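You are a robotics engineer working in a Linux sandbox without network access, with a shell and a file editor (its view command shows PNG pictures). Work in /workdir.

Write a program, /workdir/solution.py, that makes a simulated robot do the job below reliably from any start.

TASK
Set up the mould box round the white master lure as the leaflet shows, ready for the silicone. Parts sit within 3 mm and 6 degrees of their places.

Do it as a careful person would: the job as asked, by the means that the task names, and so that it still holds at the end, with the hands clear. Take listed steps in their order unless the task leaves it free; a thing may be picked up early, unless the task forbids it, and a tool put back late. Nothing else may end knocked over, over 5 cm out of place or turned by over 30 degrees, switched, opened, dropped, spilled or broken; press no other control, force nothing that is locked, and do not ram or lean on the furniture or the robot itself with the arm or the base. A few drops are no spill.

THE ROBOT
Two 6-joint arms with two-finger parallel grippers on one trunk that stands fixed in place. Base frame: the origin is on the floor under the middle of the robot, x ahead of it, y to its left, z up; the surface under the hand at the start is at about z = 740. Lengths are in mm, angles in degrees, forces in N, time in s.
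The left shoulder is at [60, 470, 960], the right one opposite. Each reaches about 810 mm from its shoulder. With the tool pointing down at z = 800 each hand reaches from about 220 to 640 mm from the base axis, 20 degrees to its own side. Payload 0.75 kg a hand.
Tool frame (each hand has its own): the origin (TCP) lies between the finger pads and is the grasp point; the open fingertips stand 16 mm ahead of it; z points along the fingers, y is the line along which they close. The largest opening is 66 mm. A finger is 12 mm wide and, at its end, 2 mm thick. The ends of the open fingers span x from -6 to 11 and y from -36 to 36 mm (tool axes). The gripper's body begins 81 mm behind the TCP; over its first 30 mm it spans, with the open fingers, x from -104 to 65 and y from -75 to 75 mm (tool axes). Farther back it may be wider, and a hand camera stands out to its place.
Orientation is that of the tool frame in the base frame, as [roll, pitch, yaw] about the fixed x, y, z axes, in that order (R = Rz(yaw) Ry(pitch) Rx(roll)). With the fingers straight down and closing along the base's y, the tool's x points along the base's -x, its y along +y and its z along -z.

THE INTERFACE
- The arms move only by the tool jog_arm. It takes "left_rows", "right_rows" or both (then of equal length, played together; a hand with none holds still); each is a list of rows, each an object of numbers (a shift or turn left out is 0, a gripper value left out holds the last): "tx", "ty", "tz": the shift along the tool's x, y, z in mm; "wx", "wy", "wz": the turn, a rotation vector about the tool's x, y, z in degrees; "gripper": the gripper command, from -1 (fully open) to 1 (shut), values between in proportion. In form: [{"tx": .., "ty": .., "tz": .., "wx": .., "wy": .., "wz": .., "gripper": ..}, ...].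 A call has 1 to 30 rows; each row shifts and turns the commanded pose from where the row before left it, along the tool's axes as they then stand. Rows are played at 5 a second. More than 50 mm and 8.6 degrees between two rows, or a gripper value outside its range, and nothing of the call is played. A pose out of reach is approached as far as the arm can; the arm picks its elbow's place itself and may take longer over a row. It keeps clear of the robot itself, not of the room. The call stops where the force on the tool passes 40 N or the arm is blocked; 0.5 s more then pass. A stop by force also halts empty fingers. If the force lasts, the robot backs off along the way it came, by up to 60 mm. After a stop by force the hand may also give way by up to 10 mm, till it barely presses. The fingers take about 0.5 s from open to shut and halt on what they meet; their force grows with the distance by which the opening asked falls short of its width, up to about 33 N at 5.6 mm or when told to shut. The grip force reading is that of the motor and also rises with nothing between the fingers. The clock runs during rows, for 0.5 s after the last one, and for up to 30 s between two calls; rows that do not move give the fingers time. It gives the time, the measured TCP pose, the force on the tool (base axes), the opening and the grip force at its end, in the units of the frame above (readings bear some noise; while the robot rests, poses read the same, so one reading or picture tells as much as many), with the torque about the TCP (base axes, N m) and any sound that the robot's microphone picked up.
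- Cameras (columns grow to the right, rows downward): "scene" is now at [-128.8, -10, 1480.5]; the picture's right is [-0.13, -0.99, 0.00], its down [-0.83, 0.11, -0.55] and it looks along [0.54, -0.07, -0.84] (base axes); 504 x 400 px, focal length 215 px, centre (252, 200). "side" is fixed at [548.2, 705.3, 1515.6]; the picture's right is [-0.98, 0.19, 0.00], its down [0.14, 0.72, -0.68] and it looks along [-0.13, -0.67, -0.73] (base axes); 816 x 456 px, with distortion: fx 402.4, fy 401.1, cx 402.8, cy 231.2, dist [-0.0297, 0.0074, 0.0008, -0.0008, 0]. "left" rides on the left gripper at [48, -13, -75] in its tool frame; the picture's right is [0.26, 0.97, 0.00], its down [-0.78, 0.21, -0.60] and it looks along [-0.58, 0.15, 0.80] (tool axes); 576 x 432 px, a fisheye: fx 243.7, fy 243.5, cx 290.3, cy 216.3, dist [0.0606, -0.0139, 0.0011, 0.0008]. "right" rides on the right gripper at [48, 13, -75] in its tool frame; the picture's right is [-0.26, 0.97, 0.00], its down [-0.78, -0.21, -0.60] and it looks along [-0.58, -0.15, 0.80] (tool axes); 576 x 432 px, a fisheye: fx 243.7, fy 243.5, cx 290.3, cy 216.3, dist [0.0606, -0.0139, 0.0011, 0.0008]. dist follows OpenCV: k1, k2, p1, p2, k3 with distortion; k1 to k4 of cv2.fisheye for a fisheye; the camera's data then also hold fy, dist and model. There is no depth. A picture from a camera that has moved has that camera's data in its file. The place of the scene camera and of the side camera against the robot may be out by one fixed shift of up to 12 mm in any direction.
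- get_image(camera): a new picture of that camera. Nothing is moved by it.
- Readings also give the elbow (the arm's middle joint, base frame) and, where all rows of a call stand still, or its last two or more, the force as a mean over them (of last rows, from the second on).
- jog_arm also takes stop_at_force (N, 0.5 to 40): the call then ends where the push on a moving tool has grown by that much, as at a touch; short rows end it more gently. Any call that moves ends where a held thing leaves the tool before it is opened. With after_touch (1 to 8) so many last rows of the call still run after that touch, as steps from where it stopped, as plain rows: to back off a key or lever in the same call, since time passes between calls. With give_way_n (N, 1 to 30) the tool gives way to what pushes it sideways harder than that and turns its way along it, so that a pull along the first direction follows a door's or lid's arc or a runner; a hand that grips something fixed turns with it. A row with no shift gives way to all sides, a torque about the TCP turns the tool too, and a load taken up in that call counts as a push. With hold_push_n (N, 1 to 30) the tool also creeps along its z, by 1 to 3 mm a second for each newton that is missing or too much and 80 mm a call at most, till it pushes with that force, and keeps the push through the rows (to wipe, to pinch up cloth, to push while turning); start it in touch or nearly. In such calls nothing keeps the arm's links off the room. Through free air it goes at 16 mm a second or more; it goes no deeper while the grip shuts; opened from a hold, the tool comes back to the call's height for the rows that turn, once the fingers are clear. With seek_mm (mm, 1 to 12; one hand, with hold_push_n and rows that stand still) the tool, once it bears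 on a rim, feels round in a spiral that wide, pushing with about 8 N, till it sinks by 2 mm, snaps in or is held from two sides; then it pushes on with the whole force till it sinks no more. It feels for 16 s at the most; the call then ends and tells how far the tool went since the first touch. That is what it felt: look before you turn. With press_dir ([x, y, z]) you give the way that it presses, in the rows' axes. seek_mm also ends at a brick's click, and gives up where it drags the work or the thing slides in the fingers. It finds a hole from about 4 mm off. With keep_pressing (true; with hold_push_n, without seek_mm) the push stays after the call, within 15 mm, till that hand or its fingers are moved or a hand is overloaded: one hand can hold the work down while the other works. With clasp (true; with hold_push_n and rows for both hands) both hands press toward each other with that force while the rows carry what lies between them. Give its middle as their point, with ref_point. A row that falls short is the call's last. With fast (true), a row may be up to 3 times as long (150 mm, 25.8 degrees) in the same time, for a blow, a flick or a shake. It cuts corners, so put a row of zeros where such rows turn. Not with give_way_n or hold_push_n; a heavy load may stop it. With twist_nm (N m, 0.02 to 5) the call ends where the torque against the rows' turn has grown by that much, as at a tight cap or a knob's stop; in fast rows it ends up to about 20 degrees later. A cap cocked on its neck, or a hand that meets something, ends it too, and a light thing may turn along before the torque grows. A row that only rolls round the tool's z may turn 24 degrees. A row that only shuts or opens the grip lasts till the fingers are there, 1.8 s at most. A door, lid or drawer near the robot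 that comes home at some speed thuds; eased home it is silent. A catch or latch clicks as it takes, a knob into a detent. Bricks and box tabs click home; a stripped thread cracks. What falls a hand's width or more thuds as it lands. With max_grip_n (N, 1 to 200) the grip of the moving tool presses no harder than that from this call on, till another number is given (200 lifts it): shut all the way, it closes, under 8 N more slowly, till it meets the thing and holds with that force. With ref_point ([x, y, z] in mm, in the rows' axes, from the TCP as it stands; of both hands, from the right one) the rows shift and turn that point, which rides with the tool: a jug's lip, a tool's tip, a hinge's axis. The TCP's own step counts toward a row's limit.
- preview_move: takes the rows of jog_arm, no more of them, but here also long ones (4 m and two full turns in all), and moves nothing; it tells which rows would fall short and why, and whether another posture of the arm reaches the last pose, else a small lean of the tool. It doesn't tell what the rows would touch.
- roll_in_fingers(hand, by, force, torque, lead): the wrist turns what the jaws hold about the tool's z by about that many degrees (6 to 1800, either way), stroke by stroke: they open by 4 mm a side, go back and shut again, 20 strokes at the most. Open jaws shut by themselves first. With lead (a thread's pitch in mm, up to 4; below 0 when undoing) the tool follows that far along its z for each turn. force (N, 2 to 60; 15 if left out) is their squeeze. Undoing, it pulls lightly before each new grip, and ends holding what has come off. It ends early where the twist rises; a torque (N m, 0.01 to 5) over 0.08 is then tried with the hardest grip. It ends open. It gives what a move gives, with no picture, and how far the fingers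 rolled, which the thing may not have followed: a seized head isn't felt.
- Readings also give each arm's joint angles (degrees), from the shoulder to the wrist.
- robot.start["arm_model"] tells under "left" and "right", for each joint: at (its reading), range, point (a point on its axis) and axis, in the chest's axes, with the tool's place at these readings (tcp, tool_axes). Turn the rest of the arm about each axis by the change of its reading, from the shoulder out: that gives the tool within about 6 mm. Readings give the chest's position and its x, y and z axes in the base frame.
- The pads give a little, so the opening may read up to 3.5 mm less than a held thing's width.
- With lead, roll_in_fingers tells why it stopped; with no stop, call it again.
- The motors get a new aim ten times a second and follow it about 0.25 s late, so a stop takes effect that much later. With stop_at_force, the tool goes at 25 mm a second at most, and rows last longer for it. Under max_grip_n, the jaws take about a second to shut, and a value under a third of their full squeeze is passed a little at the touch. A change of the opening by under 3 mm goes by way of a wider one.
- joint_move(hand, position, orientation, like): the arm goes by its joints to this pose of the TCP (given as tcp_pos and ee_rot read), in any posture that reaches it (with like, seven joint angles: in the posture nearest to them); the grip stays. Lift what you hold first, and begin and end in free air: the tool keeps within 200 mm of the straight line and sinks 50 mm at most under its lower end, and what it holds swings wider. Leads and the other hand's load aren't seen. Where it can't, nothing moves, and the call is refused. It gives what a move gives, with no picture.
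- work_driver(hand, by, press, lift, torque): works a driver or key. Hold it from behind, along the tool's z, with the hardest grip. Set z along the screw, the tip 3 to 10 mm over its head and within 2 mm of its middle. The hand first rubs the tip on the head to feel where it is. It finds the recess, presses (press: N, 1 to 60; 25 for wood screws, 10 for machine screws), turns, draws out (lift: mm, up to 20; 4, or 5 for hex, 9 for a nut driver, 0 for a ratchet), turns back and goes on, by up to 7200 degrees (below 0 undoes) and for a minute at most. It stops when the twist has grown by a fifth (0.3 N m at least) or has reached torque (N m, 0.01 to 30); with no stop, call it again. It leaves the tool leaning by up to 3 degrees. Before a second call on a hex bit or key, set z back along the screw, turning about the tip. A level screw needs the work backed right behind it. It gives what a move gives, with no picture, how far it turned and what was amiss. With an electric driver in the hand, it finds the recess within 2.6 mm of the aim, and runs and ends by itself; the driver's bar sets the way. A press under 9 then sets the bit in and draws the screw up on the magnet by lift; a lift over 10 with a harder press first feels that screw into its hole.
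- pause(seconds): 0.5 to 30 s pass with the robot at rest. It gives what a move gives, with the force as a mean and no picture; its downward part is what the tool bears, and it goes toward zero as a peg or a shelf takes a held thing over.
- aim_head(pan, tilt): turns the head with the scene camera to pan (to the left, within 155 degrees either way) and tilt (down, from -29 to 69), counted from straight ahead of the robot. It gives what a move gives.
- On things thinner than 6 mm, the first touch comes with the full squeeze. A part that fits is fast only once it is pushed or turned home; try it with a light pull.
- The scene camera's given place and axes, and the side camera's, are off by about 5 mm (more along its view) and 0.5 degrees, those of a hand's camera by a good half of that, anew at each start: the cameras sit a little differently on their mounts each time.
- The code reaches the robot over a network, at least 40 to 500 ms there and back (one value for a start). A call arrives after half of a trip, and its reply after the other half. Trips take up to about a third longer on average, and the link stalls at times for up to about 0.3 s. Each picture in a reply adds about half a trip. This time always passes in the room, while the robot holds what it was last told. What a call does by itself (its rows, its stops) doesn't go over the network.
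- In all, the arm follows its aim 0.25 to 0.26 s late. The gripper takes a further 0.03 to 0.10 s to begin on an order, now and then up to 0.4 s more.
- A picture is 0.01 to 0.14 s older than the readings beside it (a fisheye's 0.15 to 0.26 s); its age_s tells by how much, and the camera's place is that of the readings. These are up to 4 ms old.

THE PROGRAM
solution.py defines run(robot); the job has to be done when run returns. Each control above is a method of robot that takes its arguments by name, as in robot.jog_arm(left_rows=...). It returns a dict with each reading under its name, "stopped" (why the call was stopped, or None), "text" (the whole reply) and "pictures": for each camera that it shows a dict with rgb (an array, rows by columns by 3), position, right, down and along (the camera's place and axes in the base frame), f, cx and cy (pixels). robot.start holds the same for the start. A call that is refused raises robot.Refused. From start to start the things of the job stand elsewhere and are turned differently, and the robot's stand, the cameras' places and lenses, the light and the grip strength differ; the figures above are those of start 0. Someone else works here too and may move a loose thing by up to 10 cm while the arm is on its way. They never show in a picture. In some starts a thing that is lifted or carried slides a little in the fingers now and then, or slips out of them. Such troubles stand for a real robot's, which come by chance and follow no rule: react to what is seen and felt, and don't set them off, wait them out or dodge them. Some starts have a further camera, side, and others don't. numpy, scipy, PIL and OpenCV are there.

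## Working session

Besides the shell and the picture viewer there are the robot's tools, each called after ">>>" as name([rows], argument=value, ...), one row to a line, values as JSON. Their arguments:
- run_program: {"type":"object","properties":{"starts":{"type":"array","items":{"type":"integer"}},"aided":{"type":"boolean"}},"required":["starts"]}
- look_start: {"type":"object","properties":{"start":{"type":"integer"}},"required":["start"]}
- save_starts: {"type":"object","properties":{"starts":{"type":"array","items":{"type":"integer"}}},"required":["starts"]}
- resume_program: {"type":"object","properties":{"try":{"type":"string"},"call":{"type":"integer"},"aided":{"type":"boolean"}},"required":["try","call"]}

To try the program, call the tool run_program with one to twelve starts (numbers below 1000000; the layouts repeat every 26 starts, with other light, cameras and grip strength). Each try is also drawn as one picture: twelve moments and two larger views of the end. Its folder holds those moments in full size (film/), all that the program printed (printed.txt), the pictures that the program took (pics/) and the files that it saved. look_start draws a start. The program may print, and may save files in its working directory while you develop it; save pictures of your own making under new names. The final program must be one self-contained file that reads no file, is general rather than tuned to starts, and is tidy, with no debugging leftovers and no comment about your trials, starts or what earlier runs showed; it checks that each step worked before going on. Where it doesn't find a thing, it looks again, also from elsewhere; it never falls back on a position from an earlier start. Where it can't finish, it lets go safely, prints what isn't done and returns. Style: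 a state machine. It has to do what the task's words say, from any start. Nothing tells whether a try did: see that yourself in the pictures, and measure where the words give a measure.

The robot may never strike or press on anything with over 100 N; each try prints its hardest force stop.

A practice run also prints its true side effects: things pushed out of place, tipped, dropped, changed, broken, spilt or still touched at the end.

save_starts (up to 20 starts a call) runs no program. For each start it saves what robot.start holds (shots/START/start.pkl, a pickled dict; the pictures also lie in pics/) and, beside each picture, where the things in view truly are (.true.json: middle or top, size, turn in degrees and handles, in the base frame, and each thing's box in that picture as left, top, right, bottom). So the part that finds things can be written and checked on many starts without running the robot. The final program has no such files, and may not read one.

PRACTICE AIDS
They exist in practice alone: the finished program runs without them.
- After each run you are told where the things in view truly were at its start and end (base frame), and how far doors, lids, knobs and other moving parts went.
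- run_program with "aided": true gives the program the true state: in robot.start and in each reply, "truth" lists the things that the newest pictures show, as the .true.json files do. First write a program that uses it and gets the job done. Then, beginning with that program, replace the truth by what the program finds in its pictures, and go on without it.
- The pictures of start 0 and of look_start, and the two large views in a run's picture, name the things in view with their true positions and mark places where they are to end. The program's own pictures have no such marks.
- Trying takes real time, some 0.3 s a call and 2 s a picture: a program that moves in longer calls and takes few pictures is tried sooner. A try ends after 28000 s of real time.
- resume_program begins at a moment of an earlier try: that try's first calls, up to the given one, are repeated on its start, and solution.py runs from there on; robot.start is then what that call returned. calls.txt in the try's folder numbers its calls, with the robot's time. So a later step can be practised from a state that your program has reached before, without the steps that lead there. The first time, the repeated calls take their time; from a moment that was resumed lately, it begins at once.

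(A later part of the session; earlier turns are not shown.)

```bash
cd /workdir; tail -n +7 runs/010_start0/log.txt | cut -c1-260 | head -120; for s in 5 8; do tail -n +7 runs/010_start$s/log.txt | cut -c1-260 | head -14; done
```

```text
  60.1 c39    short wall [ 446 -351  777] t0; short wall [ 461 -460  777] t0; long wall [ 518 -397  777] t0; long wall [ 582 -389  777] t0; bed [428 194 757] t0; lure [657 264 750] t4; wedge [518 438 750] t0; peg [622 388 751] t0; peg [613 -19 750] t0; peg [42
  60.1 c39 CHOOSE bed [427.7 194.4 756.9] -> [0.0 0.0] l tilt-25 o66[ 0  0 -1] l tilt-25 o66[ 0  0 -1]
  86.7 c42 APPROACH GRASP p18 0.96/371 [427.8 193.7 756.5] [428.0, 194.0, 757.0]
  95.4 c50 GRASP p20 hold [-0.1  0.1  0.2  0.0  0.1 -0.1] 0.95/300 o57.6 F 32.9
 102.1 c52   obs p21 [-3.2  3.1 41.2 -0.3  0.4  0.1] 1.00/104 hold [-0.0  0.1 -0.0 -0.4  0.2 -0.3] 0.92/299 o57.6 TRUE [-2.0  3.0 41.0] t1
 104.0 c54   obs p22 [-1.3 -0.1  7.7 -0.6  0.7 -0.1] 1.00/130 hold [ 0.3  0.1 -0.2 -0.8 -0.3 -0.4] 0.91/300 o57.6 TRUE [-1.0  0.0  7.0] t0
 105.4 c56   obs p23 [-3.9  2.7  2.7  0.2  0.4  0.1] 0.99/129 hold [ 0.4  0.1 -0.2 -1.0 -0.4 -0.5] 0.88/300 o57.6 TRUE [-3.0  3.0  3.0] t1
 106.9 c58   obs p24 [-0.6 -2.1 13.1 -0.8 -0.4  0.2] 1.00/118 hold [ 0.4  0.1 -0.2 -1.0 -0.4 -0.6] 0.90/300 o57.6 TRUE [ 0.0 -2.0 13.0] t1
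 109.6 c61   obs p25 [-2.4  0.7  1.7  0.4  1.0  0.1] 1.00/131 hold [ 0.4  0.1 -0.1 -1.0 -1.8 -0.6] 0.91/303 o57.6 TRUE [-2.0  1.0  2.0] t1
 120.9 c62    ! jog_arm stopped in row 5 (left hand): it sank and bears again, or is held from two sides; the commanded pose is now the measured one left joints allow a turn about the tool's z of: [30.0, -310.0] / the left tool went since the first touch: [1.3
 120.9 c63   obs p26 [-0.1  0.2  1.6 -0.8  0.8  0.3] 1.00/145 hold [ 0.4  0.1 -0.3 -1.1 -3.1 -0.7] 0.90/305 o57.6 TRUE [0.0 0.0 2.0] t0
 122.3 c65   obs p27 [-2.3  1.0  6.0 -0.3  0.1 -0.0] 1.00/133 hold [ 0.4  0.1 -0.3 -1.2 -3.1 -0.8] 0.92/305 o57.6 TRUE [-2.0  1.0  6.0] t1
 123.8 c67   obs p28 [-1.2 -0.6  7.5 -0.3 -0.2  0.4] 0.99/134 hold [ 0.4  0.1 -0.3 -1.2 -3.1 -0.8] 0.92/305 o57.6 TRUE [-1.0 -1.0  8.0] t1
 125.3 c69   obs p29 [-2.7 -1.4  5.5 -0.4 -0.0  0.1] 0.99/132 hold [ 0.3  0.1 -0.3 -1.2 -3.1 -0.8] 0.93/305 o57.6 TRUE [-3.0 -1.0  6.0] t1
 128.1 c72   obs p30 [-1.6 -0.3  3.5 -0.1  0.2 -0.1] 1.00/143 hold [ 0.4  0.1 -0.3 -1.2 -3.8 -0.7] 0.92/308 o57.6 TRUE [-2.0  0.0  4.0] t1
 145.9 c73    ! jog_arm None left joints allow a turn about the tool's z of: [40.0, -300.0] / the left tool went since the first touch: [-0.5, 4.4, -3.3]
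 145.9 c74   obs p31 [-0.3  0.4  1.1 -1.0  0.9  0.4] 0.96/149 hold [ 0.2  0.1 -1.0 -1.8 -7.9 -0.7] 0.90/324 o57.6 TRUE [0.0 0.0 1.0] t1
 147.4 c75    ! jog_arm None left hand out of reach, approached as far as the arm can: row 1 (row 1: the arm can't take that pose from this posture; short by 0.0 mm and 4.0 degrees) / left joints allow a turn about the tool's z of: [40.0, -310.0]
 150.2 c78 CHECK p32 0.90/372 [ 0.0  0.1  0.0 -0.2  0.1  0.0] TRUE [0.0 0.0 0.0] t0
 150.2 c78 CHOOSE lure [657.3 264.1 750.5] -> [-9.5  1.7] l tilt23 o63[-10   0  -1] l tilt25 o52[-10   0  -1] r tilt0 o52[-10   0  -1] r tilt0 o46[-10   0  -1]
 158.1 c80 APPROACH GRASP p33 0.88/157 [656.6 263.3 748.9] [657.0, 262.0, 749.0]
 165.5 c87 GRASP p35 hold [-1.5  0.2  2.8  0.4  6.7  5.0] 0.47/118 o32.1 F 31.9
 178.4 c94 SET_DOWN CHECK p36
 178.4 c95 CHECK p37 0.69/158 [ 2.4  0.3 -0.6  2.0  2.6 -2.3] TRUE [ 3.3 -2.6  0.2] t2
 178.4 c95 CHOOSE lure [ 306.3 -150.3  748.5] -> [-9.5  1.7] r tilt3 o52[-10   0  -1] r tilt0 o46[-10   0  -1]
 189.2 c98 APPROACH CHOOSE p38 0.81/150 [ 308.4 -145.7  749.4] [305.0, -150.0, 749.0]
 189.2 c98 CHOOSE lure [ 308.4 -145.7  749.4] -> [-9.5  1.7] r tilt3 o52[-10   0  -1] r tilt0 o46[-10   0  -1]
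 191.1 c100 APPROACH GRASP p39 0.84/145 [ 307.9 -145.0  749.3] [305.0, -150.0, 749.0]
 198.4 c107 GRASP p41 hold [-0.8 -0.2  0.3  0.1 -0.6  0.6] 0.76/117 o34.8 F 32.9
 203.8 c109   obs p42 [ 0.6 -2.8 45.1  0.0  0.8  0.0] 0.97/83 hold [-1.1 -0.1 -0.0  0.3  0.4  0.7] 0.77/114 o34.8 TRUE [-0.4 -2.9 45.5] t0
 205.7 c111   obs p43 [ 0.1 -0.1 13.0  0.1  0.2 -0.2] 1.00/94 hold [-1.4 -0.1 -0.4  0.4  0.4  0.8] 0.83/116 o34.8 TRUE [-1.4  0.1 12.5] t0
 207.3 c113   obs p44 [-1.1  0.4 -0.4  0.3  0.2 -0.1] 1.00/86 hold [-0.7 -0.1 -1.0  0.5  0.8  0.7] 0.96/114 o34.8 TRUE [-2.4  1.1 -1.5] t1
 208.9 c115   obs p45 [-0.3  1.2  0.5  0.4  0.2  0.3] 1.00/85 hold [-0.1 -0.1 -1.6  0.5  1.5  0.4] 0.98/114 o34.8 TRUE [-0.4  1.1 -0.5] t1
 213.6 c119 CHECK p46 1.00/142 [ 0.3  0.9 -0.1 -0.1  1.6  0.2] TRUE [-1.4  1.1 -1.5] t0
 213.6 c119 CHOOSE wedge [518.2 437.5 749.6] -> [83.9  0.0] l tilt-5 o33[2 0 0] l tilt-5 o27[2 0 0]
 220.9 c122 APPROACH GRASP p47 0.68/100 [518.4 436.5 749.4] [520.0, 436.0, 750.0]
 227.0 c128 GRASP p49 hold [ 1.5  0.4  0.6 -0.1 -0.2  0.3] 0.74/94 o17.2 F 33.2
 232.9 c130   obs p50 [-1.0  1.3 46.1  0.9 -2.0  0.3] 0.97/90 hold [ 1.8  0.1 -0.2  1.7  1.4  0.3] 0.67/94 o17.2 TRUE [-0.6  1.5 46.5] t0
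 234.7 c132   obs p51 [-1.1  1.8  8.3  0.2  0.5 -0.6] 1.00/75 hold [ 2.1  0.1 -0.5  1.5  1.3  1.0] 0.72/96 o17.2 TRUE [-1.6  1.5  8.5] t2
 236.1 c134   obs p52 [-3.1  1.0  8.5  0.5  0.4 -0.1] 1.00/76 hold [ 1.8  0.1 -0.2  1.7  0.8  0.9] 0.77/95 o17.2 TRUE [-2.6  0.5  8.5] t2
 237.3 c136   obs p53 [-2.6  1.1  8.0  0.1  0.1 -0.0] 1.00/74 hold [ 1.7  0.1 -0.1  1.8  0.5  0.9] 0.72/94 o17.2 TRUE [-2.6  0.5  8.5] t2
 239.9 c139   obs p54 [-0.7  0.3 -0.3 -2.3  3.0 -0.3] 1.00/69 hold [ 1.6  0.6 -0.1 -1.3 -1.3  1.1] 0.69/95 o17.2 TRUE [-0.6  0.5  0.5] t2
 244.2 c143 CHECK p55 0.61/89 [ 1.0 -1.3 -0.0  1.3 -0.3 -0.5] TRUE [-0.6 -0.5  0.5] t0
 244.2 c143 CHOOSE peg [613.2 -19.0 750.0] -> [-79.0  19.0] r tilt40 o24[-2  0  2] r tilt40 o18[-2  0  2]
 256.6 c146 APPROACH GRASP p56 0.96/42 [612.8 -19.2 750.5] [612.0, -20.0, 750.0]
 263.3 c153 GRASP p58 hold [-1.0 -0.0  0.7  0.0 -5.1 -0.2] 1.00/19 o7.5 F 32.9
 267.4 c155   obs p59 [-0.9 -7.8 45.8  0.5 -1.0  0.0] 0.79/314 hold [-0.5  0.1 -0.1  0.4 -6.0 -1.3] 0.89/18 o7.5 TRUE [-1.7 -7.9 45.4] t6
 269.3 c157   obs p60 [ 1.3 -1.3 10.7 -0.4 -0.4  0.0] 0.72/266 hold [-0.3  0.1 -0.0  0.4 -5.4 -1.3] 0.68/19 o7.5 TRUE [ 1.3 -1.9 10.4] t7
 270.5 c159   obs p61 [ 0.9 -0.3 10.0 -0.6 -0.0  0.0] 0.75/268 hold [-0.3  0.2 -0.1  0.4 -4.9 -1.4] 0.80/20 o7.5 TRUE [ 0.3 -0.9 10.4] t6
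 272.0 c161   obs p62 [ 0.6 -0.3  9.0 -0.7 -0.1  0.0] 0.72/266 hold [-0.3  0.2 -0.2  0.4 -4.6 -1.4] 0.95/19 o7.5 TRUE [ 0.3 -0.9  9.4] t6
 273.6 c163   obs p63 [-0.5  4.7  0.8 18.3  1.3 -0.0] 0.75/260 hold [ -4.3   0.7   0.9   0.4 -22.7   1.2] 0.73/15 o7.5 TRUE [-0.7  0.1 -0.6] t6
 276.1 c165   obs p64 [-0.7  2.2  2.2  3.1  0.9  0.0] 0.86/246 hold [ -2.1   0.4  -1.1   0.3 -26.0   2.8] 0.59/16 o7.5 TRUE [ 0.3  0.1 -0.6] t17
 277.5 c167   obs p65 [ -0.9   0.7   8.7 -10.4  -1.0  -0.0] 0.87/259 hold [  0.3   0.3  -0.4   1.4 -15.3   1.7] 0.79/19 o7.5 TRUE [0.3 1.1 9.4] t20
 279.1 c169   obs p66 [ 1.5  0.3 12.1 -6.4 -0.5  0.0] 0.79/282 hold [-0.5  0.3  0.4  1.6 -9.6  1.2] 0.85/20 o7.5 TRUE [ 2.3  0.1 10.4] t9
 280.5 c171   obs p67 [ 3.2 -1.3 11.5  0.7 -1.3 -0.0] 0.65/268 hold [-0.3  0.2 -0.3  2.1 -9.4  0.1] 0.89/19 o7.5 TRUE [ 3.3 -0.9 10.4] t3
 283.3 c174   obs p68 [ 1.4  1.6  6.3 -1.0 -1.1  0.0] 0.70/263 hold [-0.2  0.2 -0.3  2.4 -7.5 -1.0] 0.94/17 o7.3 TRUE [1.3 2.1 6.4] t8
 287.6 c175    ! jog_arm stopped in row 5 (right hand): it sank and bears again, or is held from two sides; the commanded pose is now the measured one right joints allow a turn about the tool's z of: [260.0, -80.0] / the right tool went since the first touch: 
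 287.6 c176   obs p69 [ 1.5  5.6  1.0  3.7 -1.5 -0.0] 0.73/303 hold [ -5.2   0.2  -0.2   2.5 -12.1  -1.2] 0.94/10 o7.3 TRUE [ 1.3  0.1 -0.6] t10
 289.0 c178   obs p70 [ 2.6 -1.8 13.1 -8.9 -0.6  0.0] 0.68/272 hold [-1.2  0.2  1.2  2.4 -2.9 -1.3] 0.78/18 o7.5 TRUE [ 2.3 -3.9 14.4] t13
 290.8 c180   obs p71 [ 1.5  0.2 11.5  0.3 -0.1  0.0] 0.74/267 hold [-1.4  0.2  1.2  2.4 -3.2 -1.4] 0.71/17 o7.5 TRUE [ 0.3 -1.9 12.4] t5
 292.0 c182   obs p72 [ 0.3 -0.8  9.6 -0.6 -0.8  0.0] 0.73/267 hold [-1.2  0.1  1.1  2.7 -2.4 -2.3] 0.94/18 o7.5 TRUE [-0.7 -2.9 10.4] t6
 295.0 c185   obs p73 [ 0.9  4.7  2.0  7.0 -0.5 -0.0] 0.71/259 hold [-6.6  0.6  0.6  3.1 -9.2 -2.1] 0.89/9 o7.5 TRUE [ 0.3 -1.9 -0.6] t5
 296.8 c187   obs p74 [ 1.2  5.8  0.3  0.9 -0.1  0.0] 0.68/252 hold [-6.3  0.6  0.7  3.1 -9.1 -2.0] 0.73/11 o7.5 TRUE [ 0.3 -0.9 -0.6] t11
 301.5 c191 CHECK p75 0.72/34 [ 0.1 -2.4 -0.4  0.4 -0.2 -0.0] TRUE [ 0.3 -1.9 -1.6] t0
 301.5 c191 CHOOSE peg [285.5 144.6 750.3] -> [-79.0 -19.0] r tilt20 o24[0 0 2] r tilt20 o18[0 0 2]
 305.3 c193 APPROACH GRASP p76 0.93/44 [288.5 148.2 750.5] [286.0, 145.0, 750.0]
 313.2 c201 GRASP p78 hold [ 2.7 -0.2  3.6  0.1  0.1 -0.1] 0.77/31 o7.5 F 33.0
 316.8 c203   obs p79 [ 0.3 -1.7 43.8  0.2 -0.1 -0.0] 0.95/133 hold [ 2.7 -0.3  3.6 -0.0 -0.0 -0.0] 0.94/31 o7.5 TRUE [-18.9 -34.7  -1.4] t0
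 318.6 c205   obs p80 [-2.6 -2.2 10.7  0.3  0.9 -0.0] 1.00/106 hold [ 3.4 -0.1  2.0 -0.6 -0.0  0.8] 0.87/31 o7.5 TRUE [-2.9 -2.7 11.6] t1
 320.0 c207   obs p81 [ 1.8  0.8 11.1 -0.2 -0.3  0.0] 0.94/122 hold [ 3.4 -0.2  2.2 -0.3  0.3  0.6] 1.00/31 o7.5 TRUE [ 1.1  0.3 11.6] t1
 321.4 c209   obs p82 [ 1.5  0.9 11.3 -0.2 -0.0  0.0] 0.94/113 hold [ 3.4 -0.2  2.2 -0.3  0.5  0.6] 1.00/31 o7.5 TRUE [ 1.1  0.3 12.6] t1
 324.3 c212   obs p83 [ 1.4  1.0 -1.4  6.8 -5.7 -0.0] 0.93/96 hold [ 1.6 -0.2  3.2 -1.0 -8.3  1.5] 0.71/27 o7.5 TRUE [-0.9 -1.7 -0.4] t0
 326.1 c214   obs p84 [ 2.0  1.6 -1.2  0.4 -0.4  0.0] 0.96/99 hold [ 1.6 -0.2  3.2 -1.0 -8.2  1.5] 0.65/26 o7.5 TRUE [ 0.1 -0.7  0.6] t8
 327.7 c216   obs p85 [-1.7 -1.7 11.8 -6.3  5.3 -0.0] 0.97/107 hold [ 3.4 -0.2  1.9 -0.4  0.1  1.0] 0.97/31 o7.5 TRUE [-1.9 -1.7 13.6] t9
 329.3 c218   obs p86 [-0.7 -0.9 11.6 -0.7 -0.1  0.0] 0.98/108 hold [ 3.5 -0.2  2.0 -0.2  0.3  0.9] 0.94/31 o7.5 TRUE [-0.9 -1.7 11.6] t1
 330.7 c220   obs p87 [-0.5 -1.4  7.1  0.1 -0.2  0.0] 0.98/106 hold [ 3.4 -0.3  2.0 -0.0 -0.1  0.7] 0.84/31 o7.5 TRUE [-0.9 -1.7  7.6] t0
 333.7 c223   obs p88 [ 2.0  1.9  6.0 -0.4  0.2  0.0] 0.97/106 hold [ 3.6 -0.2  1.8  0.0  1.3  0.8] 0.90/31 o7.5 TRUE [1.1 1.3 6.6] t2
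 337.0 c224    ! jog_arm stopped in row 5 (right hand): it sank and bears again, or is held from two sides; the commanded pose is now the measured one right joints allow a turn about the tool's z of: [180.0, -160.0] / the right tool went since the first touch:
 337.0 c225   obs p89 [ 4.1  3.7 -1.5  6.6 -8.9  0.0] 0.96/102 hold [  0.8  -0.6   2.8   1.0 -10.3  -1.6] 0.77/26 o7.5 TRUE [ 0.1  0.3 -0.4] t6
 339.0 c227   obs p90 [-1.6 -0.0 16.8 -9.8 12.5 -0.0] 0.94/112 hold [ 3.9 -0.2  1.4 -0.8  5.8 -0.5] 1.00/32 o7.5 TRUE [-1.9 -0.7 17.6] t17
 341.4 c229   obs p91 [-0.2 -1.3 12.1 -0.1  0.1 -0.0] 0.97/116 hold [ 3.9 -0.1  1.6 -0.8  6.1 -0.4] 1.00/32 o7.5 TRUE [-0.9 -1.7 12.6] t1
 342.8 c231   obs p92 [ 0.1  0.3 10.7 -0.3 -0.0  0.0] 0.97/116 hold [ 3.8 -0.2  1.8 -0.7  6.4 -0.5] 0.97/33 o7.5 TRUE [ 0.1 -0.7 11.6] t1
 344.6 c233   obs p93 [  3.7   3.5  -0.7  14.7 -15.4   0.0] 0.98/97 hold [ -0.1  -0.6   2.9  -0.6 -14.8  -2.4] 0.73/22 o7.5 TRUE [ 0.1 -0.7 -1.4] t1
 347.6 c235   obs p94 [ 2.4  2.4 -1.8  0.6 -0.7  0.0] 0.99/98 hold [  0.6  -0.6   3.3  -0.5 -14.9  -2.4] 0.75/24 o7.5 TRUE [ 0.1  0.3 -0.4] t11
 352.3 c239 CHECK p95 0.63/38 [-0.7 -0.1 -0.0  0.0 -0.2  0.0] TRUE [-0.9 -1.7 -1.4] t0
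 352.3 c239 CHOOSE peg [426.0 385.7 759.5] -> [66.2 19.0] l tilt11 o24[0 0 2] l tilt15 o18[0 0 2]
 360.5 c242 APPROACH CHOOSE p96 0.96/46 [424.3 389.9 754.9] [427.0, 386.0, 759.0]
 360.5 c242 CHOOSE peg [424.3 389.9 754.9] -> [66.2 19.0] l tilt13 o24[0 0 2] l tilt15 o18[0 0 2]
 367.0 c244 APPROACH CHOOSE p97 0.84/49 [425.0 385.2 758.2] [427.0, 386.0, 759.0]
 367.0 c244 CHOOSE peg [425.0 385.2 758.2] -> [66.2 19.0] l tilt10 o24[0 0 2] l tilt15 o18[0 0 2]
 368.8 c246 APPROACH GRASP p98 0.89/45 [425.0 384.5 755.1] [427.0, 386.0, 759.0]
 375.1 c252 GRASP p100 hold [ 0.2  0.3 -5.2 -0.1 -7.9 -0.6] 0.76/22 o7.5 F 33.3
 387.3 c259 SET_DOWN CHECK p101
 387.3 c260 CHECK p102 0.74/49 [-1.5 -1.0 -0.0  0.0  0.0 -0.0] TRUE [ 0.9 -3.7 -0.2] t0
 387.3 c260 CHOOSE peg [622.1 388.1 750.6] -> [ 66.2 -19.0] l tilt10 o24[0 0 2] l tilt10 o18[0 0 2]
 391.8 c262 APPROACH GRASP p103 0.96/49 [622.4 388.6 750.4] [624.0, 387.0, 750.0]
 399.9 c270 GRASP p105 hold [ 0.9  0.2  2.5 -0.2 -0.6  0.1] 0.92/26 o7.5 F 32.9
 404.3 c272   obs p106 [-0.6 -4.5 46.3 -0.3 -0.4  0.0] 0.94/160 hold [ 0.9  0.3  2.5 -0.4 -1.2  0.1] 0.85/27 o7.5 TRUE [-0.5 -3.9 47.6] t1
 406.1 c274   obs p107 [-1.6  1.0  9.3  1.1  0.5  0.0] 0.87/134 hold [ 1.1  0.4  2.3 -0.5 -0.4  0.2] 0.79/28 o7.5 TRUE [-2.5  1.1 10.6] t2
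 407.5 c276   obs p108 [-0.4 -1.2 11.8  0.1  0.1  0.0] 0.89/132 hold [ 1.2  0.3  2.3 -0.3  0.2  0.1] 0.85/27 o7.5 TRUE [-0.5 -1.9 13.6] t0
 408.7 c278   obs p109 [-0.2 -1.3 12.1  0.1  0.1  0.0] 0.91/132 hold [ 1.2  0.3  2.2 -0.3  0.4  0.1] 0.81/27 o7.5 TRUE [-0.5 -1.9 13.6] t0
 411.5 c281   obs p110 [  0.7  -1.3  -1.8 -11.4  -7.7  -0.1] 0.95/125 hold [ -0.5   0.4   2.0  -1.3 -13.4   1.0] 0.64/25 o7.5 TRUE [-0.5  0.1 -1.4] t0
 414.1 c283   obs p111 [ -3.9   7.2   4.3 -20.1 -12.1  -0.2] 0.92/132 hold [ -0.7   0.2  -1.0  -1.4 -35.4   1.1] 0.82/34 o7.5 TRUE [-2.5  5.1  3.6] t36
 415.7 c284    ! jog_arm None left hand out of reach, approached as far as the arm can: row 4 (row 4: joint 2 at its end (1 is at the shoulder); short by 16.0 mm and 6.0 degrees) / left joints allow a turn about the tool's z of: [170.0, -170.0]
 415.7 c285 SEAT SETBACK the plate was not seen p112
 419.3 c288 RECOVER CHOOSE p112
 419.3 c288 CHOOSE peg [273.8  48.5 750.5] -> [ 66.2 -19.0] r tilt0 o24[0 0 2] r tilt-0 o18[0 0 2]
 428.9 c291 APPROACH GRASP p113 0.79/49 [276.9  51.0 750.5] [274.0, 49.0, 750.0]
 437.3 c299 GRASP p115 hold [-1.0 -0.2  0.3  0.2  0.6  0.0] 0.94/22 o7.5 F 32.7
 439.7 c301   obs p116 [ 0.1 -4.2 43.3  0.0 -0.0 -0.0] 0.89/205 hold [-1.0 -0.3  0.3  0.2  0.3  0.1] 0.83/19 o7.5 TRUE [-0.5 -4.9 45.6] t0
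 441.7 c303   obs p117 [ 0.6 -0.2 11.7 -0.6  0.5  0.0] 0.92/158 hold [-0.8 -0.3  0.3  0.2  1.4  0.1] 0.88/20 o7.5 TRUE [-0.5 -0.9 13.6] t0
 443.4 c305   obs p118 [-0.0 -0.1 -3.0 -0.3  0.2  0.0] 0.94/143 hold [-0.8 -0.3  0.3  0.2  1.8  0.1] 0.41/27 o7.5 TRUE [-0.5  0.1 -1.4] t1
 445.1 c307   obs p119 [-0.4 -0.4 -2.8 -0.2  0.3 -0.0] 0.92/147 hold [-0.7 -0.3  0.3  0.2  2.3  0.1] 0.51/26 o7.5 TRUE [-1.5 -0.9 -0.4] t2
 450.1 c311 CHECK p120 0.61/38 [-0.5 -0.6  0.0  0.5 -0.2 -0.0] TRUE [-0.5  0.1 -1.4] t0
 547.8 c343 SEARCH SETBACK a peg was not found p131
 551.4 c346 RECOVER CHOOSE p131
 624.5 c375 SEARCH SETBACK a peg was not found p142
 628.1 c378 RECOVER CHOOSE p142
 719.5 c409 SEARCH SETBACK a peg was not found p153
 723.0 c412 RECOVER CHOOSE p153
  71.8 c40    short wall [ 469 -302  777] t0; short wall [ 468 -412  777] t0; long wall [ 533 -357  777] t0; long wall [ 598 -358  777] t0; bed [363 314 756] t0; lure [511 133 756] t6; wedge [459 -89 750] t0; peg [572 361 761] t4; peg [572 312 759] t2; peg [60
  71.8 c40 CHOOSE bed [363.3 313.9 756.2] -> [0.0 0.0] l tilt-10 o66[ 0  0 -1] l tilt-10 o66[ 0  0 -1]
 100.0 c43 APPROACH GRASP p18 0.96/338 [362.6 313.4 757.4] [366.0, 312.0, 757.0]
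 106.3 c49 GRASP p20 hold [ 0.4 -0.0 -0.8 -0.1  0.2  0.2] 0.96/289 o57.8 F 33.1
 113.4 c51 SEAT SETBACK the plate was not seen p21
 117.2 c54 RECOVER CHOOSE p21
 210.2 c85 SEARCH SETBACK a bed was not found p32
 214.7 c88 RECOVER CHOOSE p32
 304.5 c117 SEARCH SETBACK a bed was not found p43
 309.0 c120 RECOVER CHOOSE p43
 413.7 c152 SEARCH SETBACK a bed was not found p54
 418.1 c155 RECOVER CHOOSE p54
 499.9 c183 SEARCH SETBACK a bed was not found p65
 504.2 c186 RECOVER CHOOSE p65
  78.3 c39    short wall [ 437 -309  777] t0; short wall [ 436 -419  777] t0; long wall [ 501 -364  777] t0; long wall [ 566 -365  777] t0; bed [330 -25 748] t0; lure [429 311 758] t2; wedge [373 174 759] t0; peg [379 120 750] t0; peg [456 127 750] t0; peg [35
  78.3 c39 CHOOSE bed [329.9 -25.3 747.6] -> [0.0 0.0] r tilt10 o66[ 0  0 -1] r tilt10 o66[ 0  0 -1]
 101.6 c41 APPROACH GRASP p17 0.96/289 [329.3 -25.1 747.9] [331.0, -25.0, 748.0]
 109.5 c47 GRASP p19 hold [-0.2  0.0 -0.7  0.4 -0.2  0.3] 0.93/276 o57.8 F 23.3
 112.7 c49 SEAT SETBACK the plate was not seen p20
 117.5 c52 RECOVER CHOOSE p20
 193.0 c81 SEARCH SETBACK a bed was not found p31
 198.2 c84 RECOVER CHOOSE p31
 284.2 c112 SEARCH SETBACK a bed was not found p42
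 289.5 c115 RECOVER CHOOSE p42
 384.5 c143 SEARCH SETBACK a bed was not found p53
 389.7 c146 RECOVER CHOOSE p53
 478.2 c176 SEARCH SETBACK a bed was not found p64
 483.4 c179 RECOVER CHOOSE p64
```

```bash
cd /workdir && wc -l parts/*.py && cat build.sh
```

```text
  163 parts/10_math.py
  143 parts/20_shapes.py
   98 parts/25_parts.py
  171 parts/30_vision.py
  152 parts/40_scene.py
  147 parts/50_arm.py
   73 parts/55_calibration.py
  189 parts/57_finder.py
  211 parts/60_planner.py
  320 parts/70_job.py
   77 parts/90_dev.py
 1744 total
#!/bin/bash
cd /workdir; if [ "$1" = final ]; then cat parts/[0-8]*.py > solution.py; else cat parts/[0-9]*.py > solution.py; echo "DEV.update($1)" >> solution.py; fi; python3 -m py_compile solution.py && wc -l solution.py
```

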